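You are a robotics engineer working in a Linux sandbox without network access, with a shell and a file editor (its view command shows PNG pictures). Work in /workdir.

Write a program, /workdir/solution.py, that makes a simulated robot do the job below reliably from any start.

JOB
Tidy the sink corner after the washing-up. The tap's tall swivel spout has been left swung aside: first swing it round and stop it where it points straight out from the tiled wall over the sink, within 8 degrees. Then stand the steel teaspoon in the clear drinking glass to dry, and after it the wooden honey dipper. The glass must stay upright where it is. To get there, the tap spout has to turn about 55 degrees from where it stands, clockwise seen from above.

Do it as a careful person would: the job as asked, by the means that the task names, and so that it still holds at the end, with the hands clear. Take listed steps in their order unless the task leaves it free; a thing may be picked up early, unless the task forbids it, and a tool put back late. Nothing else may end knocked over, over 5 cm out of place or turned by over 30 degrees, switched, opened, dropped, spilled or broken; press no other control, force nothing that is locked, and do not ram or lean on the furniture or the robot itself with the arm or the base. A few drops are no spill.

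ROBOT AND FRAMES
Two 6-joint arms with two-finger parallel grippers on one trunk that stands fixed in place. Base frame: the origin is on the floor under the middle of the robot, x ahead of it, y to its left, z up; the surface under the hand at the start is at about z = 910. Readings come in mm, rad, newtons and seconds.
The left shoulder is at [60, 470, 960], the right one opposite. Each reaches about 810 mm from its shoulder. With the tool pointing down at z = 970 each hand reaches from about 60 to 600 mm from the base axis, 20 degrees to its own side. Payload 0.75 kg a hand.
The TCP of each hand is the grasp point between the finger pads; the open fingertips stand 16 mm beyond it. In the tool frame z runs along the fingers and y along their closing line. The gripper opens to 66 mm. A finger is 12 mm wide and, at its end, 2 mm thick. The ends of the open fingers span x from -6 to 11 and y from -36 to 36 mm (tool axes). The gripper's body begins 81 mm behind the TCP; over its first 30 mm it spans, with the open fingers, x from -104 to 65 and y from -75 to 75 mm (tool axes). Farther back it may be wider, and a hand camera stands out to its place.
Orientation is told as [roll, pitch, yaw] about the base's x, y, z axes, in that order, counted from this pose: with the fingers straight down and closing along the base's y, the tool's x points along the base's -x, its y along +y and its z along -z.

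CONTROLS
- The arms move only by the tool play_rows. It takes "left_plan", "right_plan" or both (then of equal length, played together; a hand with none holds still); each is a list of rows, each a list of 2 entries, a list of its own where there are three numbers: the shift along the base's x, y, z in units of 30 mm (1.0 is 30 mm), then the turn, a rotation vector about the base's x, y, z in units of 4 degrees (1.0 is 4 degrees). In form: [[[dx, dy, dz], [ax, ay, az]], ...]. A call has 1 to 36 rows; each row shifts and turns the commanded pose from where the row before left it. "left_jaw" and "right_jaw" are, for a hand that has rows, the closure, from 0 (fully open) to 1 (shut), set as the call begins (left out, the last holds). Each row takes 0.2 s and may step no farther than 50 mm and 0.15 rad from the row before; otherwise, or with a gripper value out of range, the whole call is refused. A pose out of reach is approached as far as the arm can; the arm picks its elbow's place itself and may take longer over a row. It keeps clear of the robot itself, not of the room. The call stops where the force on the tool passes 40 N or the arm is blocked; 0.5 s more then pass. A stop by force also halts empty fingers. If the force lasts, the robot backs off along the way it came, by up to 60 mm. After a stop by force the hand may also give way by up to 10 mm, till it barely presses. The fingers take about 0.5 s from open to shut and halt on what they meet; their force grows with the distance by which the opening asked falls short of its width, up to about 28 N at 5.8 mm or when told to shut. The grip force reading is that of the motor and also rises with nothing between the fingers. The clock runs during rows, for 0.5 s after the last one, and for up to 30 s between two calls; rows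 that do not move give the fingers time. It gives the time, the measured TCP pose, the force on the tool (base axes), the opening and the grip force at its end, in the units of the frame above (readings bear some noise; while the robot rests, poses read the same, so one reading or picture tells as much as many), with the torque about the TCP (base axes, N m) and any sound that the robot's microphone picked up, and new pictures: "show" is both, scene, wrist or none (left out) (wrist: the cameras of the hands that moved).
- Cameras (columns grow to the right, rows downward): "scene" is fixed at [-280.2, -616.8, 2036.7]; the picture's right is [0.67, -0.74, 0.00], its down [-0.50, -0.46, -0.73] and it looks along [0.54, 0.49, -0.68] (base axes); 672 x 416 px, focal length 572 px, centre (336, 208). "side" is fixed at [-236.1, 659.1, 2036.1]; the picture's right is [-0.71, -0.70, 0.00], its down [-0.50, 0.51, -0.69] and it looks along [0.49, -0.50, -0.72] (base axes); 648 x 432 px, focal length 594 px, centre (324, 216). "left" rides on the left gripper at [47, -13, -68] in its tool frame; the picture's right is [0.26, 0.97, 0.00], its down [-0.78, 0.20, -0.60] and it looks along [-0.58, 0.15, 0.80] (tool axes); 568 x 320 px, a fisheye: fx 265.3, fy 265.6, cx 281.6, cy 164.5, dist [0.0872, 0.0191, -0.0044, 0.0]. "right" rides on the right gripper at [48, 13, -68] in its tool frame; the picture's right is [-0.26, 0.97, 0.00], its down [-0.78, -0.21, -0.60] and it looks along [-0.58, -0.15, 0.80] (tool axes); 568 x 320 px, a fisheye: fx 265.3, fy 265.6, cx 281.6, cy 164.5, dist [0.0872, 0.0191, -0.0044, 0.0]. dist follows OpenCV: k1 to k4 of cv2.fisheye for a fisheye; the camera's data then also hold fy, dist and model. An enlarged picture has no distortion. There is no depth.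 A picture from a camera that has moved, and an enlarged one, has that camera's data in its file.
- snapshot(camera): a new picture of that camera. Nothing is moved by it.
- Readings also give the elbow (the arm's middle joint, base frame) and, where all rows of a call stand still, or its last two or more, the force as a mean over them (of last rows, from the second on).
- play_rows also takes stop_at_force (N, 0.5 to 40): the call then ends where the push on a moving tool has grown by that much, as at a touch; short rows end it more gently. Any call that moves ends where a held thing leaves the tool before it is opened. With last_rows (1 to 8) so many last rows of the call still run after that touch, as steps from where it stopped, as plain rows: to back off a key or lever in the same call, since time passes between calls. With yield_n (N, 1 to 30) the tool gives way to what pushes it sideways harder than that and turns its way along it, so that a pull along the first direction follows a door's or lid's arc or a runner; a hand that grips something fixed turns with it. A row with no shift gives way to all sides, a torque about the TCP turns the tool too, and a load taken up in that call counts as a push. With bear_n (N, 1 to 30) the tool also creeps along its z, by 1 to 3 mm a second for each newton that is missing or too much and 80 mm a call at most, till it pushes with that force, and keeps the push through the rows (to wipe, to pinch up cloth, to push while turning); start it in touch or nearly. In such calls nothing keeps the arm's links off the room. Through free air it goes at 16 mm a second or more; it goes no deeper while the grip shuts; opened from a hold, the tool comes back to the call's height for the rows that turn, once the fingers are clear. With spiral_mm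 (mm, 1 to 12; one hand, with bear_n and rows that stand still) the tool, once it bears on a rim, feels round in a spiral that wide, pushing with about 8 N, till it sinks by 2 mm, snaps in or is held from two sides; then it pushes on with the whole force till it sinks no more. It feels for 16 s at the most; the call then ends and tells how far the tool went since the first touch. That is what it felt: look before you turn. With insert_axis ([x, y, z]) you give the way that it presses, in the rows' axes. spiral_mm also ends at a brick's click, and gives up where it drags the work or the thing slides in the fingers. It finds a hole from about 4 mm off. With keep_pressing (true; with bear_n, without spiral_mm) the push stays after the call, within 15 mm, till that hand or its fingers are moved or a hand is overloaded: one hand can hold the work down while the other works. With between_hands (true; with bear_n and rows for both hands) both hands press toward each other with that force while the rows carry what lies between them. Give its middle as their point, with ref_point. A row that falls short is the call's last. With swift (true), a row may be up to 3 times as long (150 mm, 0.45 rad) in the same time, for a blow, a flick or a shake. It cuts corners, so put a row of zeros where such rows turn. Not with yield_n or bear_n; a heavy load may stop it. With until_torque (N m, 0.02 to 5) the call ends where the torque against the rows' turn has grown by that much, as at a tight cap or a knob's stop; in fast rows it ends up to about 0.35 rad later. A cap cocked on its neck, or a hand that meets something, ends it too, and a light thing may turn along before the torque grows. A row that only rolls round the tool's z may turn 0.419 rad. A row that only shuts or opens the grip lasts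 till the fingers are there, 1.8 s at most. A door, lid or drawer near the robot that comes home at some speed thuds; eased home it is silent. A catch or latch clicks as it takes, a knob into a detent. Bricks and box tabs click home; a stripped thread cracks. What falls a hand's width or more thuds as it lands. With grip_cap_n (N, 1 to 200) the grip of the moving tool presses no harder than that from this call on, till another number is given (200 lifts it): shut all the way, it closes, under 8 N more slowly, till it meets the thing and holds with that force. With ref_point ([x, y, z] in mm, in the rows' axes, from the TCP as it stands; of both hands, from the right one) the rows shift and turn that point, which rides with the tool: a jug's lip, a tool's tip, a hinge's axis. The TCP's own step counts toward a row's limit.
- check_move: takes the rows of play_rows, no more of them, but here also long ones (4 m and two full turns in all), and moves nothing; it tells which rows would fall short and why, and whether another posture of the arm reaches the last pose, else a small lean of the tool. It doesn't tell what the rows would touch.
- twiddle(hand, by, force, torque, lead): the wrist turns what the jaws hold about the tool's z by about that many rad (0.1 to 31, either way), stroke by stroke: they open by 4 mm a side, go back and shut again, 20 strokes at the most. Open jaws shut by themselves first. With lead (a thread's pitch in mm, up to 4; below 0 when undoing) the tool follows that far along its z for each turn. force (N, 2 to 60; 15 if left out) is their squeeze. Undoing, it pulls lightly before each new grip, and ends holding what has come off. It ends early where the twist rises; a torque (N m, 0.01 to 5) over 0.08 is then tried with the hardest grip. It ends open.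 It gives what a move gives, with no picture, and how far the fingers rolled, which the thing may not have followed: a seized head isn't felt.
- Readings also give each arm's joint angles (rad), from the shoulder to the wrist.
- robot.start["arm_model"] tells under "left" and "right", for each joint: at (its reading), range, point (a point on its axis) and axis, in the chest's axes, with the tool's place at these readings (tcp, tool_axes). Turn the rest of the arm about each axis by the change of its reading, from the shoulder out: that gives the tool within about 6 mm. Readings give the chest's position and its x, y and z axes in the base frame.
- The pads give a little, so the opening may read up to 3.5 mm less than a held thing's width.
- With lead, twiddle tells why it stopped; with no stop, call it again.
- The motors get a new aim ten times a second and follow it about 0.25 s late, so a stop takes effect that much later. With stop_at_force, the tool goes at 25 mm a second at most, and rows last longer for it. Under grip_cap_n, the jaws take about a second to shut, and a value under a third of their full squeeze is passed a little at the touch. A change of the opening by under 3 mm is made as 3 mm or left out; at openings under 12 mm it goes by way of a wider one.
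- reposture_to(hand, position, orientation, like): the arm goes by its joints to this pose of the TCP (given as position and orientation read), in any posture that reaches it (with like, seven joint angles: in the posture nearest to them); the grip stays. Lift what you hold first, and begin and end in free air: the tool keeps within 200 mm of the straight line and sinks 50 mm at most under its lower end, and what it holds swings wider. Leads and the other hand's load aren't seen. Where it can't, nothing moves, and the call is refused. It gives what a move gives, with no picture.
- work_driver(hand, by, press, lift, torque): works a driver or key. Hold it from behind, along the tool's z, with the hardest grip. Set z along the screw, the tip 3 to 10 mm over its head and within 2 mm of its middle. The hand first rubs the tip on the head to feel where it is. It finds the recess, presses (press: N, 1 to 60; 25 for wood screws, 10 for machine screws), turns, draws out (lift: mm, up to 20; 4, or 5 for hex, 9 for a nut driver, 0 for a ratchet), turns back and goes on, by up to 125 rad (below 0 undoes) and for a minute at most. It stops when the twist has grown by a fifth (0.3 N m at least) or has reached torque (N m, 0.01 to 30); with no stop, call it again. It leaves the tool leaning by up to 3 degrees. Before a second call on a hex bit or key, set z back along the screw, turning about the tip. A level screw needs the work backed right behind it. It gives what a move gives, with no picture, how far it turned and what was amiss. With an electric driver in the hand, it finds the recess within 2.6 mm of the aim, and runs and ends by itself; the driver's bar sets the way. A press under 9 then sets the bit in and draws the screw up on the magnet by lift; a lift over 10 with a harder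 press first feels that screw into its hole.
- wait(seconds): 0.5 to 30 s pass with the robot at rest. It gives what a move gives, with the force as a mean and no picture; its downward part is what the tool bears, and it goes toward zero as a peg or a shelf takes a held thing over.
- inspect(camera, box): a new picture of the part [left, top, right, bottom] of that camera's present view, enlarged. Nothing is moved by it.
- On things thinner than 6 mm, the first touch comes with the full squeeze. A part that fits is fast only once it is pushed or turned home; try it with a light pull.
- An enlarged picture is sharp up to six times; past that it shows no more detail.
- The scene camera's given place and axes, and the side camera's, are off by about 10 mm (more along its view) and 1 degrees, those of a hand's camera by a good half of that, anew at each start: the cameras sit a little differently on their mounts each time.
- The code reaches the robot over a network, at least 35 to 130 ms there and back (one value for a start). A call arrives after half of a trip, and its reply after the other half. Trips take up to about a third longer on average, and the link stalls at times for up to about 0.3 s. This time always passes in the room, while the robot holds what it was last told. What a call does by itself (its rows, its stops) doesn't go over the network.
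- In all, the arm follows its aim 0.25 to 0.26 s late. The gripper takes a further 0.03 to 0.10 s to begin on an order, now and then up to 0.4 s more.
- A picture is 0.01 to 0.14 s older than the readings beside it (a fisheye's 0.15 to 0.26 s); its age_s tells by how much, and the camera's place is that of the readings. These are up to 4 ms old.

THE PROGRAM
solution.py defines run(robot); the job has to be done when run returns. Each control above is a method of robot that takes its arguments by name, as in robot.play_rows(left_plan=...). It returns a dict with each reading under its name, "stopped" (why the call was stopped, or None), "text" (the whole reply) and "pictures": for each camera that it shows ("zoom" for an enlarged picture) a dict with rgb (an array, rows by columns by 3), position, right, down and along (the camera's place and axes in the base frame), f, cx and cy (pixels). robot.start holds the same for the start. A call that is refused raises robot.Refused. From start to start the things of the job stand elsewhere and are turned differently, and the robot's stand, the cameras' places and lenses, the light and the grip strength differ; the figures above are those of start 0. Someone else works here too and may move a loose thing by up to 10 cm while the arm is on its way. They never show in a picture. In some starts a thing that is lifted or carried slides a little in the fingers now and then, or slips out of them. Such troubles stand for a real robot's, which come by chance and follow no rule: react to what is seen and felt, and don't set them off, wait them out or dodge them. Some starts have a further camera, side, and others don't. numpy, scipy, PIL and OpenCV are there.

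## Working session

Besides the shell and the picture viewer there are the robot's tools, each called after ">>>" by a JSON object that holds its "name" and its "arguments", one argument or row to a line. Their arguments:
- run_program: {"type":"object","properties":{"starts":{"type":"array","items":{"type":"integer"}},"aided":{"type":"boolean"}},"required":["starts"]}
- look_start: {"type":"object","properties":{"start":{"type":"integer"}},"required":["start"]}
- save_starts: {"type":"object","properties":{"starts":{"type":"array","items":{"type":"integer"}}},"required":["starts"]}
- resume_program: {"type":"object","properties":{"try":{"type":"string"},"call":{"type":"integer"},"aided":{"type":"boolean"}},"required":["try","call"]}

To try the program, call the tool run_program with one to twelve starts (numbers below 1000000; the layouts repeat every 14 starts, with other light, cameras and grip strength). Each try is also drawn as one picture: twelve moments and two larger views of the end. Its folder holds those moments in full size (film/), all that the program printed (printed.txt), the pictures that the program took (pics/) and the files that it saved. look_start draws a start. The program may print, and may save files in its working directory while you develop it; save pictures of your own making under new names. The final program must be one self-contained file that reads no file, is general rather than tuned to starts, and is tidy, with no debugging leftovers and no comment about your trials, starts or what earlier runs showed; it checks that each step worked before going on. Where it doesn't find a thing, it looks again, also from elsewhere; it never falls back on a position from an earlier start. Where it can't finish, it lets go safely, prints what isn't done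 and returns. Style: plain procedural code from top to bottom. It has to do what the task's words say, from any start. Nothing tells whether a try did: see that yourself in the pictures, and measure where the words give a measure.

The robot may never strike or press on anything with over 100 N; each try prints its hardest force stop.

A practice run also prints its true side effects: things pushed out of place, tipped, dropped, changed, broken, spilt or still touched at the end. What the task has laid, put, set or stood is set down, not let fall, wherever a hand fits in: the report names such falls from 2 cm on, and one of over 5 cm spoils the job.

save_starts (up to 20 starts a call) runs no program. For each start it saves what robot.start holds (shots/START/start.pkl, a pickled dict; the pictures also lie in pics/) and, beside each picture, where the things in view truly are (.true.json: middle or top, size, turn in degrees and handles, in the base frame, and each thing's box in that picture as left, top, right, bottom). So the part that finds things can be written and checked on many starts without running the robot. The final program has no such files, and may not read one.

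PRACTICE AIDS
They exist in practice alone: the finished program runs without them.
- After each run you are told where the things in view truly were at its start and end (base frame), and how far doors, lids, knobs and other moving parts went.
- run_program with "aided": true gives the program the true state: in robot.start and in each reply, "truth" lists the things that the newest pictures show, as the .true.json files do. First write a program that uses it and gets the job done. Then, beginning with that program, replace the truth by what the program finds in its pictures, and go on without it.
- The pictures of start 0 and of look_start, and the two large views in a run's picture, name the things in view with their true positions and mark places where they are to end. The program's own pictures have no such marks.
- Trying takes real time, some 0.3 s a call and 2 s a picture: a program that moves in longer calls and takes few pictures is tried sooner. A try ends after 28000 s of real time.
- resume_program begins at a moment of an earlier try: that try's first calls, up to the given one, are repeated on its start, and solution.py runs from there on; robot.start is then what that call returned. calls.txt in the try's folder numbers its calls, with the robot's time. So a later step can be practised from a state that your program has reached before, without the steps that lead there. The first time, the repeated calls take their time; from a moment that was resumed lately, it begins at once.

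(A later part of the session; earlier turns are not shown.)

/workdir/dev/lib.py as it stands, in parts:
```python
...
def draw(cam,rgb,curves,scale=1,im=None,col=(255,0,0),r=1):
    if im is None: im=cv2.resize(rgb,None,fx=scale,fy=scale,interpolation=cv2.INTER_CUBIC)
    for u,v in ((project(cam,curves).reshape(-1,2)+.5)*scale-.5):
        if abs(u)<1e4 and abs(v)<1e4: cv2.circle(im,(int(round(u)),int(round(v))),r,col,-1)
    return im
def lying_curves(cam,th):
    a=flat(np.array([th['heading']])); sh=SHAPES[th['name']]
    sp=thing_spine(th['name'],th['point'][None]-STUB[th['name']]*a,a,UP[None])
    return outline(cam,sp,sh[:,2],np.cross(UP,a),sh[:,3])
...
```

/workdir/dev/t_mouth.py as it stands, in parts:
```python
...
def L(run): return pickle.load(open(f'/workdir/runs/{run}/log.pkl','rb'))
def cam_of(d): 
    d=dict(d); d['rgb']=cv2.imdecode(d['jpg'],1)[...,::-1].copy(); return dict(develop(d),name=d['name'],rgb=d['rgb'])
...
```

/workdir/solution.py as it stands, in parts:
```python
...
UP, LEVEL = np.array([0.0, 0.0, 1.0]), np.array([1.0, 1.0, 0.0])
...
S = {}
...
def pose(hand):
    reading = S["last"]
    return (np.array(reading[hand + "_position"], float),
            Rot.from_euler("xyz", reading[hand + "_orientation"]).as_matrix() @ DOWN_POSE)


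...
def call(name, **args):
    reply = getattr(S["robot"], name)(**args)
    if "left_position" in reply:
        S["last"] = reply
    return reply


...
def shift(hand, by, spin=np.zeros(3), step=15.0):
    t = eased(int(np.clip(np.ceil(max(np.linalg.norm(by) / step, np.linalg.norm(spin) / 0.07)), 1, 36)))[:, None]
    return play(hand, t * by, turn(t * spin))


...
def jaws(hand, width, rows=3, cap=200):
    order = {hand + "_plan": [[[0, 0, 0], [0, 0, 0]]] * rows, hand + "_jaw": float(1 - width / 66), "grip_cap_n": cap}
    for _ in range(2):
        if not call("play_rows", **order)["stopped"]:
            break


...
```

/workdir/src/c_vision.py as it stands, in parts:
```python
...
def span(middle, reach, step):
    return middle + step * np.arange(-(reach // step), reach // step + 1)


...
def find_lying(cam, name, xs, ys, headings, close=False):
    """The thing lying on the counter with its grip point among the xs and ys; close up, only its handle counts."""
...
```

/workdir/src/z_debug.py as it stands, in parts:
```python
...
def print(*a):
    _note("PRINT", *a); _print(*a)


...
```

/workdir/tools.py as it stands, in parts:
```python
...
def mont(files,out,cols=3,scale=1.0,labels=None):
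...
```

```bash
cd /workdir && cat src/g_job.py; cat src/z_debug.py; cat build.sh
```

```text
def looks(low, high, zoom):
    """Sets of pictures of a box in the room: from the fixed cameras, again with the arms drawn back, then from the hands."""
    yield fixed_views(low, high, zoom)
    park(back=130)
    yield fixed_views(low, high, zoom)
    middle, size = np.mean([low, high], 0), np.subtract(high, low)
    for x, y in ((-0.25, 0), (0.1, 0), (-0.25, -0.28), (0.1, -0.28), (-0.25, 0.28), (0.1, 0.28)):
        target = middle + size * [x, y, 0]
        hand = "left" if target[1] > 0 else "right"
        p, R, _, _, cost = view_poses(hand, target, (20, 40, 55, 70), np.arange(380.0, 660, 45))
        cost += np.where((p[:, 2] > COUNTER + 210) & (p[:, 0] < 420), 0, np.inf)
        if np.isfinite(cost.min()):
            travel(hand, p[cost.argmin()], R[cost.argmin()])
            yield [hand_view(hand)]


def tap_box(foot):
    return foot + [-230, -230, 70], foot + [50, 230, 370]


def locate_tap():
    """Find the wall and the spout; returns the spout's foot as each fixed camera places it."""
    S["facing"] = np.mean([find_facing(cam) for cam in fixed_views([190, -450, COUNTER], [850, 600, COUNTER], 1)])
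    swing = S["facing"] + np.pi + TAP_TURN
    for cams in looks([560, -500, COUNTER + 70], [900, 550, COUNTER + 370], 1):
        found = {}
        for cam in cams:
            foot, heading, sure = find_tap(cam, span(780, 130, 6), span(25, 525, 6), swing)
            close = fixed_view(cam["name"], *tap_box(foot), 2) if cam["name"] in S["drift"] else None
            if close is not None:
                foot, heading, sure = find_tap(close, span(foot[0], 30, 6), span(foot[1], 30, 6), swing)
            if sure > 0.4:
                found[cam["name"]] = foot, heading, sure
        if found:
            best = max(found.values(), key=lambda fit: fit[2])[0]
            found = {camera: fit for camera, fit in found.items() if np.linalg.norm(fit[0] - best) < 110}
            feet, headings, _ = zip(*found.values())
            foot = np.mean(feet, 0) * LEVEL + COUNTER * UP
            S.update(tap=(foot, np.mean(headings)), wall=foot @ flat(S["facing"]) + TAP_TO_WALL)
            return {camera: fit[0] - S["drift"][camera] for camera, fit in found.items() if camera in S["drift"]}
    raise Trouble("the tap was not found")


def spout_error(reach):
    """How far the spout stands from straight out, looking that far round from where the hand has led it."""
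    foot, swing = S["tap"]
    near, far = [], []
    for camera, own_foot in S["feet"].items():
        cam = fixed_view(camera, *tap_box(foot), 2)
        heading, sure = find_swing(cam, own_foot + S["drift"][camera], swing, reach)
        end_on = unit((foot + TAP_BEND * flat(heading) - cam["position"]) * LEVEL) @ flat(heading)
        if sure > 0.38:
            (near if abs(heading - swing) < 0.22 else far).append((heading, 0.02 + end_on ** 2))
    headings, weights = zip(*(far if far and not near else near + [(swing, 0.15)]))
    S["tap"] = foot, np.average(headings, weights=weights)
    return S["tap"][1] - S["facing"] - np.pi


def lead_spout(depth):
    """Take the spout gently by its mouth, that deep between the fingers, and lead it round to straight out."""
    foot, swing = S["tap"]
    hand = "left" if foot[1] > 0 else "right"
    mouth = foot + 2 * TAP_BEND * flat(swing) + TAP_GRIP * UP
    out = foot - S["arm"][hand]["point"][1]
    off = swing - S["facing"] - np.pi
    R = tool_axes(np.arctan2(out[1], out[0]) - 0.4 + 0.3 * off, np.radians(68))
    travel(hand, mouth - 170 * R[:, 2], R)
    try:
        cams = []
        for reach, back in ((81, 110), (36, 60), (22, -depth)):
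            cams = cams[-1:] + [hand_view(hand)]
            mouth, sure = find_mouth(cams, mouth, swing, reach)
            if sure < 0.25:
                raise Trouble("the hand did not find the spout")
            slide(hand, mouth - back * R[:, 2] - 6 * UP, R, within=3 + back / 20)
        jaws(hand, 0, rows=6, cap=10)
        if not 12 < S["last"][hand + "_width"] < 30:
            raise Trouble("the fingers missed the spout")
        for share in (0.96, 1, 1, 1):
            swing, first = S["tap"][1], pose(hand)[0]
            t = -share * off * eased(int(3 + 22 * min(abs(off), 1.4)))
            stopped = play(hand, 2 * TAP_BEND * flat(swing + t), turn(0.3 * t[:, None] * UP))
            arm = 2 * TAP_BEND * flat(swing) + pose(hand)[0] - first
            S["tap"] = foot, swing + wrap(np.arctan2(arm[1], arm[0]) - swing)
            off = spout_error(0.25)
            if stopped or abs(off) < np.radians(2.5) or S["last"][hand + "_width"] < 12:
                break
    finally:
        jaws(hand, 66)
        p, R = pose(hand)
        slide(hand, p - 105 * R[:, 2], R, within=15, tries=2)


def turn_tap():
    S["feet"] = locate_tap()
    for depth in (14, 22, 10, 28):
        try:
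            lead_spout(depth)
        except Trouble as trouble:
            print("Trying again:", trouble)
        park()
        off = abs(spout_error(TAP_TURN + 0.25))
        if off < np.radians(4.5):
            return
    if off > np.radians(7):
        raise Trouble("the spout could not be set straight")


def place_glass(cams):
    """Find the glass, and bring the fixed cameras that see it to agree on its place."""
    fits = [(cam, *find_glass(cam, span(500, 310, 5), span(-100, 330, 5))) for cam in cams]
    best = max(fits, key=lambda fit: fit[2], default=(None, None, 0))
    if best[2] < 0.58:
        return False
    fits = [fit for fit in fits if fit[2] >= 0.58 and np.linalg.norm(fit[1] - best[1]) < 100]
    S["glass"] = np.mean([fit[1] for fit in fits], 0)
    S["posts"]["glass"] = [(*S["glass"][:2], GLASS_RADIUS + 1, COUNTER + GLASS_HEIGHT)]
    if S["stood"] is not None:
        S["posts"]["stood"] = [(x, y, 5, z) for x, y, z in S["glass"] + S["stood"] if z > COUNTER + GLASS_HEIGHT]
    for cam, glass, _ in fits:
        cam["position"] += S["glass"] - glass
        if cam["name"] in S["drift"]:
            S["drift"][cam["name"]] += S["glass"] - glass
    return True


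def survey(name, shun=None):
    """Find the glass, the named thing and what stands round them; a sighting at the shunned point counts only from a hand."""
    glass = thing = None
    for cams in looks(*WORKTOP, 3):
        glass = glass or place_glass(cams)
        bystanders = max((find_bystanders(cam) for cam in cams), key=len, default=[])
        if len(bystanders) > len(S["posts"].get("bystanders", [])) - 3:
            S["posts"]["bystanders"] = bystanders
        for other in (SPOON, DIPPER) if name == SPOON else (DIPPER,):
            fits = [dict(find_lying(cam, other, span(490, 290, 5), span(-100, 320, 5), span(0, np.pi, 0.1)), cam=cam) for cam in cams]
            fits = [fit for fit in fits if fit["sure"] > SURE[other] and not (
                other == name and shun is not None and fit["cam"]["name"] in S["drift"] and np.linalg.norm(fit["point"] - shun) < 15)]
            if fits:
                fit = max(fits, key=lambda fit: fit["sure"])
                S["posts"][other] = [(x, y, 14, COUNTER + 24) for x, y, _ in lying_spine(fit)[::3]]
                thing = fit if other == name else thing
        if glass and thing:
            return thing
    raise Missing("the %s was not found" % (name if glass else "glass"))


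def sight(hand, thing, reach, close):
    """The thing as the hand's camera sees it near where it was seen before, or None."""
    x, y, _ = thing["point"]
    step = 2 if close else 3
    seen = find_lying(hand_view(hand), thing["name"], span(x, reach, step), span(y, reach, step), span(thing["heading"], 0.36, 0.06), close)
    return seen if seen["sure"] > (0.28 if close else 0.35) else None


def look_over(thing, plan):
    """Bring the hand over the thing and return it as seen from there, or None."""
    hand = plan["hand"]
    p, R = lying_poses(plan["load"], thing["point"], thing["heading"], plan["roll"])
    middle = lying_spine(thing)[6]
    angle, distance = lattice([0.3, 0.45, 0.6, 0.75], [200, 230, 260]).T
    places = middle - (HAND_CAMERA + distance[:, None] * np.c_[-np.sin(angle), 0 * angle, np.cos(angle)]) @ R.T
    places = within_reach(hand, places, R)
    q, cost = posture(hand, places, np.tile(R, (len(places), 1, 1)))
    cost = np.minimum(cost, 9) + ((angle - 0.45) / 0.2) ** 2 + (distance - 200) / 40
    cost += np.clip(45 - clearance(hand, q, 66), 0, None) / 5
    travel(hand, places[cost.argmin()], R)
    return sight(hand, thing, 66, False)


def can_take(thing, plan):
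    """Whether the planned grip still has room with the thing lying there."""
    hand = plan["hand"]
    q, spare = inverse(hand, *lying_poses(plan["load"], thing["point"], thing["heading"], plan["roll"]))
    return spare[0] > 15 and clearance(hand, q, PICK_WIDTH, near=("counter",), skip=(thing["name"],))[0] > 6


def take(thing, plan):
    """Pinch the handle, with the fingertips down on the counter, and lift the thing."""
    hand, load = plan["hand"], plan["load"]
    p, R = lying_poses(load, thing["point"], thing["heading"], plan["roll"])
    jaws(hand, PICK_WIDTH + 8)
    travel(hand, p + 45 * UP, R)
    for _ in range(3):
        slide(hand, p + 24 * UP, R)
        thing = sight(hand, thing, 24, True)
        if thing is None:
            raise Trouble("the %s is not under the fingers" % load["name"])
        before, (p, R) = p, lying_poses(load, thing["point"], thing["heading"], plan["roll"])
        if np.linalg.norm(p - before) < 8:
            break
    jaws(hand, PICK_WIDTH)
    slide(hand, p + 18 * UP, R, within=2, tries=5)
    touch_down(hand, p + PICK_WIDTH / 2 * abs(np.sin(plan["roll"])) * UP)
    if plan["roll"]:
        jaws(hand, 16)
        shift(hand, -9 * abs(np.sin(plan["roll"])) * UP)
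    jaws(hand, 0, rows=4)
    if not holds(hand):
        raise Trouble("the fingers missed the " + load["name"])
    S["taken"][hand] = load, *pose(hand)
    rise(hand, LIFT)
    S["posts"].pop(load["name"], None)


def lay_down(hand, load, p, R):
    """Lay the held thing on the counter, where that pose of the tool has it, and lift the hand off."""
    travel(hand, within_reach(hand, p + 50 * UP, R)[0], R, load)
    slide(hand, p + 22 * UP, R, step=8)
    touch_down(hand, p)
    jaws(hand, PICK_WIDTH)
    rise(hand, LIFT)


def glass_views(eye, high):
    """Pictures of the glass and the space that high over it, each brought to agree on the glass's place."""
    cams = fixed_views(S["glass"] - [90, 90, 10], S["glass"] + [90, 90, high], 4) + [hand_view(eye)]
    fits = [aligned(cam, S["glass"], 76 if cam["name"] == eye else 24) for cam in cams]
    return [cam for cam, _, sure in fits if sure > 0.48]


def measure(hand, held, reach):
    """Update where the held thing is over the glass, with the other hand watching from a side that is still lacking."""
    eye, rim = OTHER[hand], S["glass"] + GLASS_HEIGHT * UP
    cams, sights = [], [unit(rim - S["robot"].start["pictures"]["scene"]["position"])]
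    for again in range(3):
        if again or not held["watched"]:
            travel(eye, *plan_watch(eye, held["stand"], sights))
            held["watched"] = True
        fresh = glass_views(eye, 310 if reach > 20 else 240)
        cams = fresh + [cam for cam in cams if cam["name"] == eye]
        sights.append(unit(rim - pose(eye)[0] - pose(eye)[1] @ HAND_CAMERA))
        if not cams:
            continue
        p, R = pose(hand)
        offset, load, sure = find_held(cams, held["load"], p + held["offset"], R, S["last"][hand + "_width"], reach)
        good = np.array([unit(rim - cam["position"]) for cam, value in zip(cams, sure) if value > 0.36])
        if len(good) and (reach < 20 or np.abs(good @ good.T).min() < 0.88):
            held.update(offset=held["offset"] + offset, load=load)
            return fresh
    raise Trouble("the %s could not be seen over the glass" % held["load"]["name"])


def bring_over(hand, held):
    """Hold the thing head down over the glass; where it has turned in the fingers, turn the hand to make up for it."""
    for again in range(3):
        stand = held["stand"] = plan_stand(hand, held["load"], joints(hand) if again else None)
        if not np.isfinite(stand["cost"]):
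            raise Trouble("the %s cannot be stood in the glass with this grip" % held["load"]["name"])
        travel(hand, stand["low"] + OVER * UP - held["offset"], stand["R"], held["load"])
        cams = measure(hand, held, 54)
        if pose(hand)[1] @ unit(load_points(held["load"], LENGTH) - held["load"]["grip"]) @ stand["hanging"] > np.cos(0.15):
            break
    return cams


def lower_in(hand, held, spot):
    """Line the tip up over the spot and lower it to the floor of the glass; returns whether it got there."""
    R = pose(hand)[1]

    def low():
        return placing(held["load"], pose(hand)[1][None], spot)[0][0] - held["offset"]

    slide(hand, low() + OVER * UP, R, within=5)
    sink(hand, low() + (GLASS_HEIGHT + 10) * UP, 12)
    for _ in range(4):
        slide(hand, np.r_[low()[:2], pose(hand)[0][2]], R, within=1.8, tries=8)
        measure(hand, held, 12)
        if np.linalg.norm((low() - pose(hand)[0])[:2]) < 3:
            break
    line = low()
    blocked = sink(hand, line + 28 * UP, 5)
    for _ in range(3):
        measure(hand, held, 9)
        left = (pose(hand)[0] - low())[2]
        if blocked or left < 4:
            break
        blocked = sink(hand, np.r_[line[:2] + np.clip(0.5 * (low() - line)[:2], -4, 4), low()[2]], 4)
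    return left < 14 and np.linalg.norm((low() - pose(hand)[0])[:2]) < 18


def stand_in_glass(hand, load):
    """Stand the held thing in the glass, by sight; returns whether it is seen standing there after the hand has left."""
    name, spot = load["name"], None
    held = {"load": load, "offset": np.zeros(3), "watched": False}
    for _ in range(3):
        cams = bring_over(hand, held)
        before = {cam["name"]: cam for cam in cams}
        if name == SPOON:
            S["empty"] = {camera: cam for camera, cam in before.items() if camera in S["drift"]}
        else:
            spine, sure = find_stood(cams, S["empty"], SPOON, S["glass"])
            if np.sum(sure > 0.25) > 1:
                S["stood"] = spine
        spot = best_spots(held["load"], pose(hand)[1][None], spot)[0][0]
        if lower_in(hand, held, spot):
            break
        rise(hand, held["stand"]["low"][2] + OVER - pose(hand)[0][2])
    else:
        raise Trouble("the %s does not go down into the glass" % name)
    jaws(hand, PICK_WIDTH, rows=5)
    p, R = pose(hand)
    slide(hand, p - 50 * R[:, 2] + 35 * UP, R, within=15, tries=2, step=10)
    S["posts"]["stood"] = [(*S["glass"][:2], GLASS_RADIUS + 25, COUNTER + LENGTH)]
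    travel(hand, *S["home"][hand])
    spine, sure = find_stood(glass_views(OTHER[hand], 170), before, name, S["glass"])
    if name == SPOON:
        S["stood"] = spine
    return sure.max(initial=0) > 0.25


def recover():
    """Get the hands clear and parked; a thing that is still held is laid back where it was taken."""
    for hand in OTHER:
        if holds(hand) and hand in S["taken"]:
            load, p, R = S["taken"][hand]
            if clearance(hand, joints(hand), 8, load, skip=("arm", load["name"]))[0] < 20:
                rise(hand, 110)
            lay_down(hand, load, p, R)
        elif clearance(hand, joints(hand), PICK_WIDTH, skip=("arm", "tap"))[0] < 20:
            jaws(hand, PICK_WIDTH)
            rise(hand, LIFT)
    park()


def put_in_glass(name):
    doubted = shun = None
    leeway, let_go = 35, False
    for _ in range(10):
        try:
            thing = survey(name, shun)
            if doubted and np.linalg.norm(thing["point"] - doubted[0]) < 8:
                if doubted[1] is None:
                    shun = doubted[0]
                else:
                    leeway = 50
                    for drift in S["drift"].values():
                        drift += doubted[1] - doubted[0]
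                thing = survey(name, shun)
            park()
            doubted, plan = None, plan_pick(thing)
            hand, load = plan["hand"], plan["load"]
            seen = look_over(thing, plan)
            if (seen is None or np.linalg.norm(seen["point"] - thing["point"]) > leeway
                    or leeway == 35 and not can_take(seen, plan)):
                doubted = thing["point"], seen and seen["point"]
                raise Trouble("the %s is not where it was seen" % name)
            take(seen, plan)
            if plan["lay"]:
                lay_down(hand, load, *lying_poses(load, *plan["lay"]))
            elif stand_in_glass(hand, load):
                return park()
            else:
                let_go = True
        except Missing:
            if not let_go:
                raise
            print("The %s was let go in the glass and lies nowhere else." % name)
            return park()
        except Trouble as trouble:
            print("Trying again:", trouble)
        recover()
    raise Trouble("too many tries with the " + name)


def run(robot):
    setup(robot)
    steps = ["swing the spout straight out", "stand the teaspoon in the glass", "stand the honey dipper in the glass"]
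    try:
        turn_tap()
        steps.pop(0)
        for name in (SPOON, DIPPER):
            put_in_glass(name)
            steps.pop(0)
        print("Done.")
    except (Trouble, robot.Refused) as trouble:
        print("Gave up:", trouble)
        try:
            recover()
        except (Trouble, robot.Refused) as trouble:
            print("The hands could not be cleared:", trouble)
        print("Not done:", "; ".join(steps))


# ---------------------------------------------------------------- debugging only
import resource as _rs, pickle as _pk, traceback as _tb, time as _time
np.set_printoptions(precision=1, suppress=True, linewidth=220)
_N, _T, _LOG, _K = [], {}, [], [0]
NO_SIDE = False
TAP_ONLY = False


def _note(*a):
    _N.append("%5.0f #%d " % (S["last"]["time_s"], _K[0]) + " ".join(("%.2f" % x if isinstance(x, (float, np.floating)) else str(x)) for x in a))


_print = print
def print(*a):
    _note("PRINT", *a); _print(*a)


def _slim(cam):
    return {k: v for k, v in cam.items() if k not in ("layers", "colour")}


_develop = develop
def develop(picture):
    jpg = cv2.imencode(".jpg", np.clip(picture["rgb"], 0, 255).astype(np.uint8)[..., ::-1], [cv2.IMWRITE_JPEG_QUALITY, 93])[1]
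    return dict(_develop(picture), jpg=jpg)


def _keep(tag, cams, **more):
    _LOG.append(dict(tag=tag, t=S["last"]["time_s"], k=_K[0], cams=[_slim(c) for c in cams], T=dict(_T), glass=S["glass"], **more))


_call = call
def call(name, **args):
    r = _call(name, **args); _K[0] += 1
    for t in r.get("truth") or []:
        _T[t["name"]] = t
    if r.get("stopped"):
        _note("STOPPED", r["stopped"], [(h, r[h + "_force"], inverse(h, *pose(h))[1].round()) for h in OTHER if h + "_plan" in args])
    return r


def _wrap(name, after):
    f = globals()[name]
    def g(*a, **k):
        r = f(*a, **k)
        try:
            after(r, *a, **k)
        except Exception:
            _note("debug error", name, _tb.format_exc()[-300:])
        return r
    globals()[name] = g


def _true_point(n):
    if n not in _T: return np.zeros(3), 0
    h = np.radians(_T[n]["yaw"]); return np.array(_T[n]["centre"]) + (STUB[n] - 70) * flat(h), h
def _tv(n):
    if n not in _T or "tumbler" not in _T: return ""
    return "true %s tilt %s yaw %s z %s glass %s" % (np.array(_T[n]["centre"]) - _T["tumbler"]["centre"] + [0, 0, 46], _T[n].get("tilt"), _T[n].get("yaw"), _T[n].get("foot_top_z"), _T["tumbler"]["centre"][:2])
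def _lying(r, cam, n, xs, ys, hs, close=False):
    p, h = _true_point(n)
    _note("  lying", n[:3], cam["name"], "close" if close else "", "err", (r["point"] - p)[:2], "%.0f" % np.degrees(wrap(r["heading"] - h)), "sure", r["sure"])
    _keep("lying", [cam], r=r, close=close)
_wrap("find_lying", _lying)
_wrap("find_glass", lambda r, cam, *a: _note("  glass", cam["name"], (r[0] - _T.get("tumbler", {"centre": 0})["centre"])[:2], r[1]))
_wrap("find_tap", lambda r, cam, *a: (_note("  tap", cam["name"], r[0], np.degrees(r[1]), r[2]), _keep("tap", [cam], r=r)))
def _mouth(r, cams, m, sw, reach):
    _note("  mouth", r[0] - (_T["tap spout"]["handles"][0] if _T else m), r[1]); _keep("mouth", cams[-1:], r=r, swing=sw)
_wrap("find_mouth", _mouth)
_wrap("lead_spout", lambda r, depth: _note("led", np.degrees(S["tap"][1] - S["facing"]) - 180, "facing", np.degrees(S["facing"])))
_wrap("find_swing", lambda r, cam, foot, swing, reach: (_note("  swing", cam["name"], np.degrees(r[0]) - 180, r[1], "led", np.degrees(swing) - 180), _keep("swing", [cam], foot=foot, swing=swing, reach=reach, facing=S["facing"])))
_wrap("spout_error", lambda r, reach: _note("SPOUT", np.degrees(r), "true", _T.get("tap spout", {}).get("now")))
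_wrap("plan_pick", lambda r, th: _note("PLAN", th["name"], r["hand"], "cost", r["cost"], "tilt", np.degrees(r["load"]["tilt"]), "side", np.sign(r["load"]["along"][0]), "stub", r["load"]["stub"], "roll", r["roll"], "lay", r["lay"]))
_wrap("touch_down", lambda r, hand, e: _note("  touch", pose(hand)[0] - e, S["last"][hand + "_force"]))
_wrap("jaws", lambda r, hand, w, **k: w == 0 and _note("  shut", S["last"][hand + "_width"], S["last"][hand + "_grip_force"]))
_wrap("aligned", lambda r, cam, *a: (_AL.append("%s %.2f" % (cam["name"], r[2])), r[2] <= 0.48 and _keep("unaligned", [cam], r=r[1:])))
_AL = []
def _held(r, cams, load, p, R, width, reach):
    tip = p + r[0] + R @ load_points(r[1], LENGTH) - S["glass"]; mid = p + r[0] + R @ load_points(r[1], 70) - S["glass"]
    _note("  held", width, _AL, "sure", np.round(r[2] * 100), "d", r[0], "stub", r[1]["stub"], "turn %.0f" % np.degrees(np.arccos(min(1, r[1]["along"] @ load["along"]))), "tip", tip, "mid", mid, _tv(load["name"])); _AL.clear()
    _keep("held", cams, r=r, load=load, p=p, R=R, reach=reach, width=width)
_wrap("find_held", _held)
def _stood(r, cams, earlier, n, g):
    d = r[0][0] - r[0][-1]
    _note("STOOD", _AL, np.round(r[1] * 100), "hd %.0f" % np.degrees(np.arctan2(-d[1], -d[0])), "mid", r[0][6], _tv(n)); _AL.clear()
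    _keep("stood", cams, r=r, name=n, earlier={k: _slim(v) for k, v in earlier.items()})
_wrap("find_stood", _stood)
_wrap("lay_down", lambda r, hand, load, p, R: _note("LAID"))
_wrap("sink", lambda r, hand, goal, step: step != 3 and _note("  sink", step, "blocked" if r else "", pose(hand)[0] - goal, S["last"][hand + "_force"]))
_wrap("slide", lambda r, hand, p, R, **k: k.get("tries", 0) > 4 and _note("  fine", pose(hand)[0] - p))
_lower_in = lower_in
def lower_in(hand, held, spot):
    _note("SPOT", spot, "pitch %.0f" % np.degrees(-np.arcsin(pose(hand)[1][2, 2])), "short", placing(held["load"], pose(hand)[1][None], spot)[1], "room", best_spots(held["load"], pose(hand)[1][None])[1])
    return _lower_in(hand, held, spot)
if TAP_ONLY:
    def put_in_glass(name): pass
_setup = setup
def setup(robot):
    _setup(robot)
    for t in robot.start.get("truth") or []:
        _T[t["name"]] = t
    if NO_SIDE: S["drift"].pop("side", None)
_run = run
def run(robot):
    t0 = _time.time()
    try:
        _run(robot)
    except Exception:
        _note("CRASH", _tb.format_exc()); raise
    finally:
        _note("END real %.0f cpu %.0f rss %d" % (_time.time() - t0, _time.process_time(), _rs.getrusage(0).ru_maxrss // 1024), _tv(SPOON), "|", _tv(DIPPER))
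        open("notes.txt", "w").write("\n".join(_N) + "\n"); _pk.dump(_LOG, open("log.pkl", "wb"))
#!/bin/sh
# build.sh [debug|noside]
cd /workdir
cat src/[a-y]_*.py > solution.py
if [ -n "$1" ]; then cat src/z_debug.py >> solution.py; fi
if [ "$1" = noside ]; then sed -i 's/^NO_SIDE = False/NO_SIDE = True/' solution.py; fi
if [ "$1" = tap ]; then sed -i 's/^TAP_ONLY = False/TAP_ONLY = True/' solution.py; fi
python -c "import solution" && wc -l solution.py
rm -rf __pycache__
```

```bash
cd /workdir && cut -c1-330 runs/013_start4/notes.txt | grep -E "held|STOOD|sink|SPOT|PLAN|END|PRINT|STOP" | sed -e 's/\[.*sure/ sure/' | cut -c1-300
```

```text
   34 #44 PLAN teaspoon right cost 2.76 tilt 15.00 side 1.00 stub 42.00 roll 0.00 lay None
   58 #54 PRINT Trying again: the teaspoon is not under the fingers
   73 #70 PLAN teaspoon right cost 2.94 tilt 15.00 side 1.00 stub 42.00 roll 0.00 lay None
  129 #108   held 6.30  sure [47. 45. 48.] d [ 3.9  3.  -6. ] stub 46.02 turn 3 tip [  8.1   2.4 126.8] mid [  4.8   4.1 196.8] true [  8.   1. 198.] tilt 92 yaw -31.0 z [1038.0, 1179.0] glass [590.0, 12.0]
  129 #108 SPOT [ 0. -2.  0.] pitch 12 short [6.5] room [16.2]
  140 #116   sink 12  [-1.6 -0.6  0.8] [13.0, 17.3, 0.6]
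  145 #129   held 6.30  sure [40. 50. 60.] d [-0.9 -2.   0.2] stub 50.07 turn 1 tip [ -1.4  -1.6 120.8] mid [ -4.4  -1.2 190.8] true [  0.  -3. 189.] tilt 93 yaw -26.0 z [1028.0, 1169.0] glass [590.0, 12.0]
  159 #144   sink 5  [-0.7 -0.1  1.1] [0.8, 1.4, 5.9]
  159 #151   held 6.30  sure [40. 41. 60.] d [1.9 0.3 5. ] stub 49.47 turn 2 tip [ 2.4 -4.5 50.7] mid [ -1.6  -2.  120.5] true [  1.  -3. 117.] tilt 94 yaw -17.0 z [956.0, 1097.0] glass [590.0, 12.0]
  168 #159   sink 4  [-0.7  1.   1.5] [2.2, 2.2, 5.1]
  168 #166   held 6.30  sure [44. 58.] d [0.5 2.6 2.6] stub 48.42 turn 1 tip [ 0.7 -1.5 20.2] mid [-3.   2.4 90. ] true [ 0.  0. 86.] tilt 94 yaw -14.0 z [926.0, 1067.0] glass [590.0, 12.0]
  170 #167   sink 4  [-1.2  0.7  0.2] [0.4, 0.7, 5.2]
  170 #174   held 6.30  sure [65.] d [ 0.  -1.6 -1.6] stub 42.90 turn 2 tip [ 0.8 -6.9  9.4] mid [-3.7 -1.3 79. ] true [ 0. -1. 82.] tilt 94 yaw -15.0 z [921.0, 1062.0] glass [590.0, 12.0]
  185 #182 STOOD ['scene 0.72', 'side 0.80', 'left 0.77'] [58. 26. 64.] hd -163 mid [14.7  1.8 68.8] true [13.  4. 67.] tilt 54 yaw -166.0 z [916.0, 1038.0] glass [584.0, 11.0]
  198 #195 PLAN honey dipper right cost 4.85 tilt 25.00 side 1.00 stub 24.00 roll 0.00 lay None
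  250 #231   held 7.30  sure [73. 71. 72.] d [ 6.   1.2 -6.4] stub 29.94 turn 2 tip [ 13.6  22.5 129.5] mid [  5.   19.7 199.1] true [  3.  17. 198.] tilt 101 yaw 24.0 z [1037.0, 1179.0] glass [584.0, 11.0]
  250 #231 STOOD [] [48. 41. 37.] hd -169 mid [ 9.6  2.7 67.1] true [13.  4. 67.] tilt 54 yaw -166.0 z [916.0, 1038.0] glass [584.0, 11.0]
  250 #231 SPOT [ 12. -12.   0.] pitch 12 short [0.] room [3.3]
  261 #237   sink 12  [-0.3 -2.2  0.2] [14.3, 17.0, 0.9]
  267 #252   held 7.30  sure [68. 58. 81.] d [0.3 4.6 1.5] stub 28.80 turn 2 tip [ 13.8 -12.  112.9] mid [  3.7 -13.  182.4] true [  2. -19. 181.] tilt 102 yaw 24.0 z [1020.0, 1162.0] glass [584.0, 11.0]
  282 #269   sink 5  [ 0.1 -0.2 -1.3] [1.0, 1.5, 4.8]
  282 #276   held 7.30  sure [59. 52. 75.] d [ 3.4 -3.   5.6] stub 26.52 turn 1 tip [ 15.1 -12.8  37.1] mid [  5.4 -15.3 106.6] true [  2. -19. 106.] tilt 103 yaw 24.0 z [945.0, 1087.0] glass [584.0, 11.0]
  291 #285   sink 4 blocked [-0.6  0.5  2. ] [0.2, -0.8, 7.3]
  291 #292   held 7.30  sure [51. 85.] d [-0.7 -0.7 -0.1] stub 27.99 turn 2 tip [14.4 -8.8 11. ] mid [  3.2 -13.6  80.1] true [  0. -17.  80.] tilt 104 yaw 24.0 z [919.0, 1061.0] glass [584.0, 11.0]
  306 #300 STOOD ['scene 0.68', 'side 0.72', 'left 0.76'] [62. 60. 71.] hd 19 mid [-10.3 -18.6  70.2] true [-12. -19.  70.] tilt 119 yaw 21.0 z [914.0, 1046.0] glass [584.0, 11.0]
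  319 #303 PRINT Done.
  319 #303 END real 639 cpu 65 rss 266 true [13.  4. 67.] tilt 54 yaw -166.0 z [916.0, 1038.0] glass [584.0, 11.0] | true [-12. -19.  70.] tilt 119 yaw 21.0 z [914.0, 1046.0] glass [584.0, 11.0]
```

```bash
cd /workdir && ls runs | tail -12; sed -n 165,185p runs/013_start4/calls.txt | cut -c1-260; ls dev; cat dev/sub.py dev/brief.sh
```

```text
012_start4
012_start5
012_start6
012_start8
012_start9
013_start10
013_start11
013_start3
013_start4
013_start8
013_start9
014_start4
165 168.3 s inspect
166 168.5 s inspect
167 170.5 s play_rows
168 170.6 s inspect
169 170.7 s inspect
170 170.8 s inspect
171 170.9 s inspect
172 171.0 s inspect
173 171.2 s inspect
174 171.3 s inspect
175 174.5 s play_rows
176 176.5 s play_rows
177 177.7 s play_rows
178 184.3 s play_rows
179 185.3 s play_rows
180 185.3 s inspect
181 185.4 s inspect
182 185.6 s inspect
183 196.2 s play_rows
184 197.0 s play_rows
185 198.4 s play_rows
base.py
brief.sh
e1.py
e2.py
exp_common.py
lib.py
move.py
plan.py
sub.py
t_bare.py
t_body.py
t_body2.py
t_by.py
t_col.py
t_feat.py
t_gshape.py
t_hand.py
t_held.py
t_hull.py
t_ik.py
t_lay.py
t_ly.py
t_lying.py
t_mem.py
t_mouth.py
t_mouth2.py
t_plan.py
t_plan2.py
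t_plan3.py
t_same.py
t_scene.py
t_shape.py
t_stood.py
t_survey.py
t_swing.py
t_swing2.py
t_tap.py
t_tap2.py
t_tap3.py
t_tap4.py
t_tap5.py
t_tap6.py
vis0.py
def sub(f,a,b):
    f='/workdir/src/'+f if '/' not in f else f
    s=open(f).read(); assert s.count(a)==1,(f,a,s.count(a)); open(f,'w').write(s.replace(a,b))
#!/bin/sh
# brief.sh run : notes without the routine lines
grep -v -E '^ *[0-9]+ #[0-9]+   (tap|glass|swing|mouth|fine|lying (tea|hon) (scene|side))' runs/$1/notes.txt | sed -e "s/'//g" -e 's/  */ /g' -e 's/\[ /[/g' -e 's/ \]/]/g' -e 's/\.0\b//g' -e 's/\.00\b//g' -e 's/ (the readings.*measured one//' -e 's/ glass \[[0-9., -]*\]$//' | cut -c1-${2:-250}
```

```bash
cd /workdir && ./build.sh >/dev/null && cat >> solution.py <<'EOF'


def run(robot):
    np.set_printoptions(precision=1, suppress=True, linewidth=220)
    start = robot.start
    S.update(robot=robot, last=start)
    hand = "right"
    p0, R = pose(hand)
    def show(tag):
        r = call("inspect", camera="scene", box=[200, 60, 500, 300])
        T = {t["name"]: t for t in r["truth"]}
        print(tag, pose(hand)[0] - p0, S["last"][hand + "_force"], S["last"][hand + "_width"], [(n[:3], T[n]["centre"], T[n].get("tilt")) for n in ("tumbler", "teaspoon") if n in T])
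    print(p0, R[:, 2])
    show("begin")
    jaws(hand, 34, rows=5)
    show("open")
    for k in range(6):
        shift(hand, 8 * UP)
        show("up")
    for k in range(6):
        shift(hand, -9 * R[:, 2])
        show("back")
EOF
```

```text
(no output)
```

>>> {"name": "resume_program", "arguments": {
  "try": "013_start4",
  "call": 174,
  "aided": true
}}

```text
start 4: the program ran to its end; ended at 184 s after 27 calls; force stops 0; side effects: none; picture: runs/015_start4/film.png
truly, at the start (base frame, mm): tap spout middle [733.0, 281.0, 1182.0], turned to 55.0 degrees (shut 0.0, open 60.0); teaspoon middle [433.0, -148.0, 917.0], turned 12.0 degrees; tumbler middle [590.0, 12.0, 956.0], turned -42.0 degrees; honey dipper middle [632.0, -191.0, 922.0], turned -22.0 degrees; tea towel middle [488.0, -373.0, 913.0], its own corners [[313.0, -271.0, 911.0], [316.0, -276.0, 913.0], [322.0, -274.0, 914.0], [327.0, -274.0, 916.0]], 27% lying open; mini oven temperature dial middle [411.0, 784.0, 1102.0], turned to 0.0 degrees (shut 0.0, open 270.0); mini oven timer dial middle [411.0, 784.0, 1004.0], turned to 0.0 degrees (shut 0.0, open 270.0)
truly, at the end (base frame, mm): tap spout middle [700.0, 345.0, 1182.0], turned to -0.1 degrees (shut 0.0, open 60.0); teaspoon middle [603.0, 14.0, 977.0], turned -173.0 degrees; tumbler middle [590.0, 12.0, 956.0], turned -42.0 degrees; honey dipper middle [632.0, -191.0, 922.0], turned -22.0 degrees; sponge middle [708.0, -55.0, 926.0]; tap lever middle [778.0, 285.0, 982.0], turned to 0.0 degrees (shut 0.0, open 40.0); washing-up liquid pump middle [753.0, -195.0, 1059.0], slid to -0.0 (shut 0.0, open 13.0); washing-up liquid bottle middle [768.0, -195.0, 968.0], turned -90.0 degrees; tea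 towel middle [488.0, -373.0, 913.0], its own corners [[313.0, -271.0, 911.0], [316.0, -276.0, 913.0], [322.0, -274.0, 914.0], [327.0, -274.0, 916.0]], 27% lying open
truly, parts that move: tap spout turns from 0 (shut) to 60 (open) degrees: 55 at the start, -0.1 to 55 on the way, -0.1 at the end; mini oven temperature dial turns from 0 (shut) to 270 (open) degrees: 0 at the start, 0 to 0 on the way, 0 at the end; mini oven timer dial turns from 0 (shut) to 270 (open) degrees: 0 at the start, 0 to 0 on the way, 0 at the end; tap lever turns from 0 (shut) to 40 (open) degrees: 0 at the start, 0 to 0 on the way, 0 at the end; washing-up liquid pump slides from 0 (shut) to 13 (open) mm: -0 at the start, -0 to -0 on the way, -0 at the end; sink unit cupboard door turns from 0 (shut) to 94 (open) degrees: 0 at the start, 0 to 0 on the way, 0 at the end
[ 572.1   12.7 1018.4] [ 0.9  0.4 -0.2]
begin [0. 0. 0.] [-1.9, -2.4, 5.7] 6.3 [('tum', [590.0, 12.0, 956.0], 0), ('tea', [590.0, 11.0, 992.0], 94)]
open [0.  0.2 0.5] [0.6, 1.0, -0.1] 34.3 [('tum', [590.0, 12.0, 956.0], 0), ('tea', [603.0, 14.0, 977.0], 54)]
up [-0.6 -0.5 -2.3] [-2.8, -0.3, -0.7] 34.3 [('tum', [590.0, 12.0, 956.0], 0), ('tea', [603.0, 14.0, 977.0], 54)]
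up [-0.1 -0.6 -2.1] [-8.7, -7.8, -1.4] 34.3 [('tum', [590.0, 12.0, 956.0], 0), ('tea', [603.0, 14.0, 977.0], 54)]
up [ 0.2 -0.5 -1.7] [-5.3, -4.4, -3.5] 34.3 [('tum', [590.0, 12.0, 956.0], 0), ('tea', [603.0, 14.0, 977.0], 54)]
up [1.1 0.1 2.2] [-3.1, -2.4, -5.2] 34.3 [('tum', [590.0, 12.0, 956.0], 0), ('tea', [603.0, 14.0, 977.0], 54)]
up [1.9 0.9 6.3] [-2.7, -0.4, -6.6] 34.3 [('tum', [590.0, 12.0, 956.0], 0), ('tea', [603.0, 14.0, 977.0], 54)]
up [2.3 1.6 9.5] [0.4, 1.5, -7.1] 34.3 [('tum', [590.0, 12.0, 956.0], 0), ('tea', [603.0, 14.0, 977.0], 54)]
back [-1.4 -2.9 18.7] [16.5, 16.8, -4.7] 34.3 [('tum', [590.0, 12.0, 956.0], 0), ('tea', [603.0, 14.0, 977.0], 54)]
back [-9.7 -6.3 21.1] [17.2, 17.2, -4.4] 34.3 [('tum', [590.0, 12.0, 956.0], 0), ('tea', [603.0, 14.0, 977.0], 54)]
back [-17.2 -10.6  24. ] [16.9, 16.7, -3.9] 34.3 [('tum', [590.0, 12.0, 956.0], 0), ('tea', [603.0, 14.0, 977.0], 54)]
back [-25.6 -15.1  26.5] [15.1, 16.8, -4.2] 34.3 [('tum', [590.0, 12.0, 956.0], 0), ('tea', [603.0, 14.0, 977.0], 54)]
back [-33.6 -18.1  29.7] [15.1, 16.4, -3.9] 34.3 [('tum', [590.0, 12.0, 956.0], 0), ('tea', [603.0, 14.0, 977.0], 54)]
back [-41.4 -22.   32.2] [14.9, 16.1, -2.8] 34.3 [('tum', [590.0, 12.0, 956.0], 0), ('tea', [603.0, 14.0, 977.0], 54)]
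```

```bash
cd /workdir && for r in runs/01[0-3]_*; do if grep -q "lay (" $r/notes.txt 2>/dev/null; then echo $r; grep -E "PLAN|lying (tea|hon) (left|right)|shut|LAID" $r/notes.txt | cut -c1-150; fi; done | head -120; cat dev/t_ly.py; sed -n 1,30p dev/t_mouth.py
```

```text
runs/013_start10
   20 #17   shut 19.40 10.00
   36 #42 PLAN teaspoon right cost 0.77 tilt 20.00 side -1.00 stub 42.00 roll 0.00 lay None
   52 #44   lying tea right  err [-9.8  7.2] -0 sure 0.65
   56 #48   lying tea right close err [-3.2  3.8] -1 sure 0.57
   67 #60   shut 6.50 33.50
  171 #183 PLAN honey dipper right cost 7.50 tilt -30.08 side -1.00 stub 86.00 roll 0.00 lay (array([ 391.2, -135.2,  910. ]), np.float64(2.7488935718
  189 #186   lying hon right  err [-15.   20.3] 2 sure 0.87
  193 #190   lying hon right close err [-27.   10.3] 2 sure 0.71
  196 #193   lying hon right close err [-40.9  10. ] 1 sure 0.72
  197 #195   lying hon right close err [-48.   11.1] 1 sure 0.70
  214 #214   shut 21.70 32.60
  228 #232 PLAN honey dipper right cost 8.14 tilt -30.08 side 1.00 stub 86.00 roll 0.20 lay (array([ 363.1, -168.8,  910. ]), np.float64(1.96349540849
  243 #235   lying hon right  err [-7.8  2.7] 1 sure 0.80
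  247 #240   lying hon right close err [-0.4 -1.6] 0 sure 0.91
  249 #243   lying hon right close err [ 1.5 -2. ] -0 sure 0.91
  263 #257   shut 5.70 33.60
  286 #278 LAID
  292 #293 PLAN honey dipper right cost 0.97 tilt 15.00 side -1.00 stub 24.00 roll 0.00 lay None
  307 #296   lying hon right  err [-0.  28.4] -1 sure 0.84
  311 #300   lying hon right close err [-2.  18.2] -1 sure 0.89
  314 #304   lying hon right close err [-1.8 19.6] -2 sure 0.91
  328 #319   shut 7.20 33.50
__name__='x'
exec(open('/workdir/dev/t_mouth.py').read())
ims=[];lab=[]
for l in L(sys.argv[1]):
    if l['tag']=='lying' and int(sys.argv[2])<=l['k']<=int(sys.argv[3]) and l['cams'][0]['name'] in('left','right'):
        c=cam_of(l['cams'][0]); ims.append(draw(c,c['rgb'],lying_curves(c,l['r']),r=2)); lab.append(str(l['k']))
tools.mont(ims,'pics/m.png',4,0.7,lab)
exec(open('/workdir/dev/lib.py').read())
def L(run): return pickle.load(open(f'/workdir/runs/{run}/log.pkl','rb'))
def cam_of(d): 
    d=dict(d); d['rgb']=cv2.imdecode(d['jpg'],1)[...,::-1].copy(); return dict(develop(d),name=d['name'],rgb=d['rgb'])
if __name__=='__main__':
    ims=[]
    for l in [l for l in L(sys.argv[1]) if l['tag']=='mouth'][:6]:
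        c=cam_of(l['cams'][0]); m=l['r'][0]; sw=l['swing']
        ims.append(draw(c,c['rgb'],outline(c,tap_spine(m-2*TAP_BEND*flat(sw)-TAP_GRIP*UP,sw),TAP_TUBE),r=2))
    tools.mont(ims,'pics/m.png',3,1)
```

```bash
cd /workdir && ./build.sh >/dev/null && sed -n 1,40p dev/lib.py | cut -c1-200; cat > dev/t_close.py <<'EOF'
__name__='x'
exec(open('/workdir/dev/t_mouth.py').read())
ims=[];lab=[]
prev=None
for l in L(sys.argv[1]):
    if l['tag']=='lying' and int(sys.argv[2])<=l['k']<=int(sys.argv[3]) and l['cams'][0]['name'] in('left','right'):
        c=cam_of(l['cams'][0])
        if l['close']:
            x,y,_=prev['point']
            r=find_lying(c,prev['name'],span(x,24,2),span(y,24,2),span(prev['heading'],0.36,0.06),False)
            print(l['k'],r['point']-prev['point'],r['sure'],l['r']['point']-prev['point'])
        else: r=l['r']
        prev=r
        ims.append(draw(c,c['rgb'],lying_curves(c,r),r=2)); lab.append(str(l['k']))
tools.mont(ims,'pics/m.png',4,0.6,lab)
EOF
python dev/t_close.py 013_start10 180 245
```

```text
import sys,glob,time,pickle; sys.path[:0]=['/workdir','/workdir/dev']
import tools
for _f in sorted(glob.glob('/workdir/src/[a-y]_*.py')): exec(compile(open(_f).read(),_f,'exec'))
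np.set_printoptions(precision=2,suppress=True,linewidth=200)
def draw(cam,rgb,curves,scale=1,im=None,col=(255,0,0),r=1):
    if im is None: im=cv2.resize(rgb,None,fx=scale,fy=scale,interpolation=cv2.INTER_CUBIC)
    for u,v in ((project(cam,curves).reshape(-1,2)+.5)*scale-.5):
        if abs(u)<1e4 and abs(v)<1e4: cv2.circle(im,(int(round(u)),int(round(v))),r,col,-1)
    return im
def lying_curves(cam,th):
    a=flat(np.array([th['heading']])); sh=SHAPES[th['name']]
    sp=thing_spine(th['name'],th['point'][None]-STUB[th['name']]*a,a,UP[None])
    return outline(cam,sp,sh[:,2],np.cross(UP,a),sh[:,3])
def crop(im,uv,h):
    u,v=int(uv[0]),int(uv[1]); u=min(max(u,0),im.shape[1]); v=min(max(v,0),im.shape[0])
    return np.pad(im,((h,h),(h,h),(0,0)))[v:v+2*h,u:u+2*h].copy()
RUN6=(1,2,3,4,5,6,8,9,11,12,13)
def held_curves(cam,name,h):
    sh=SHAPES[name]; o=h['grip']-h['stub']*h['along']-np.interp(h['stub'],*sh[:,:2].T)*h['normal']
    sp=thing_spine(name,o[None],h['along'][None],h['normal'][None])
    return outline(cam,sp,sh[:,2],np.cross(h['normal'],h['along'])[None],sh[:,3]),o
def ring(g): return g+92*UP+GLASS_RADIUS*flat(np.linspace(0,6.28,30))
def fingers(h,load,R):
    depth=np.linspace(2,42,6)[:,None]
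    return h['grip']-R@load['grip']+np.array([np.hstack([sx*(5.3+0.29*depth),sy*(5.5+0.16*depth),16-depth]) for sx in(-1,1) for sy in(-1,1)])@R.T
190 [ -1.76 -11.28   0.  ] 0.5716688674996112 [-12. -10.   0.]
193 [-0.5  -1.56  0.  ] 0.5367057887682469 [-24.12   1.04   0.  ]
195 [-7.76  0.76  0.  ] 0.5276114087212046 [-30.68   3.64   0.  ]
240 [ 8.5  -5.16  0.  ] 0.7660993926439995 [ 7.4  -4.32  0.  ]
243 [1.62 0.6  0.  ] 0.8023864979494364 [0.84 0.5  0.  ]
```

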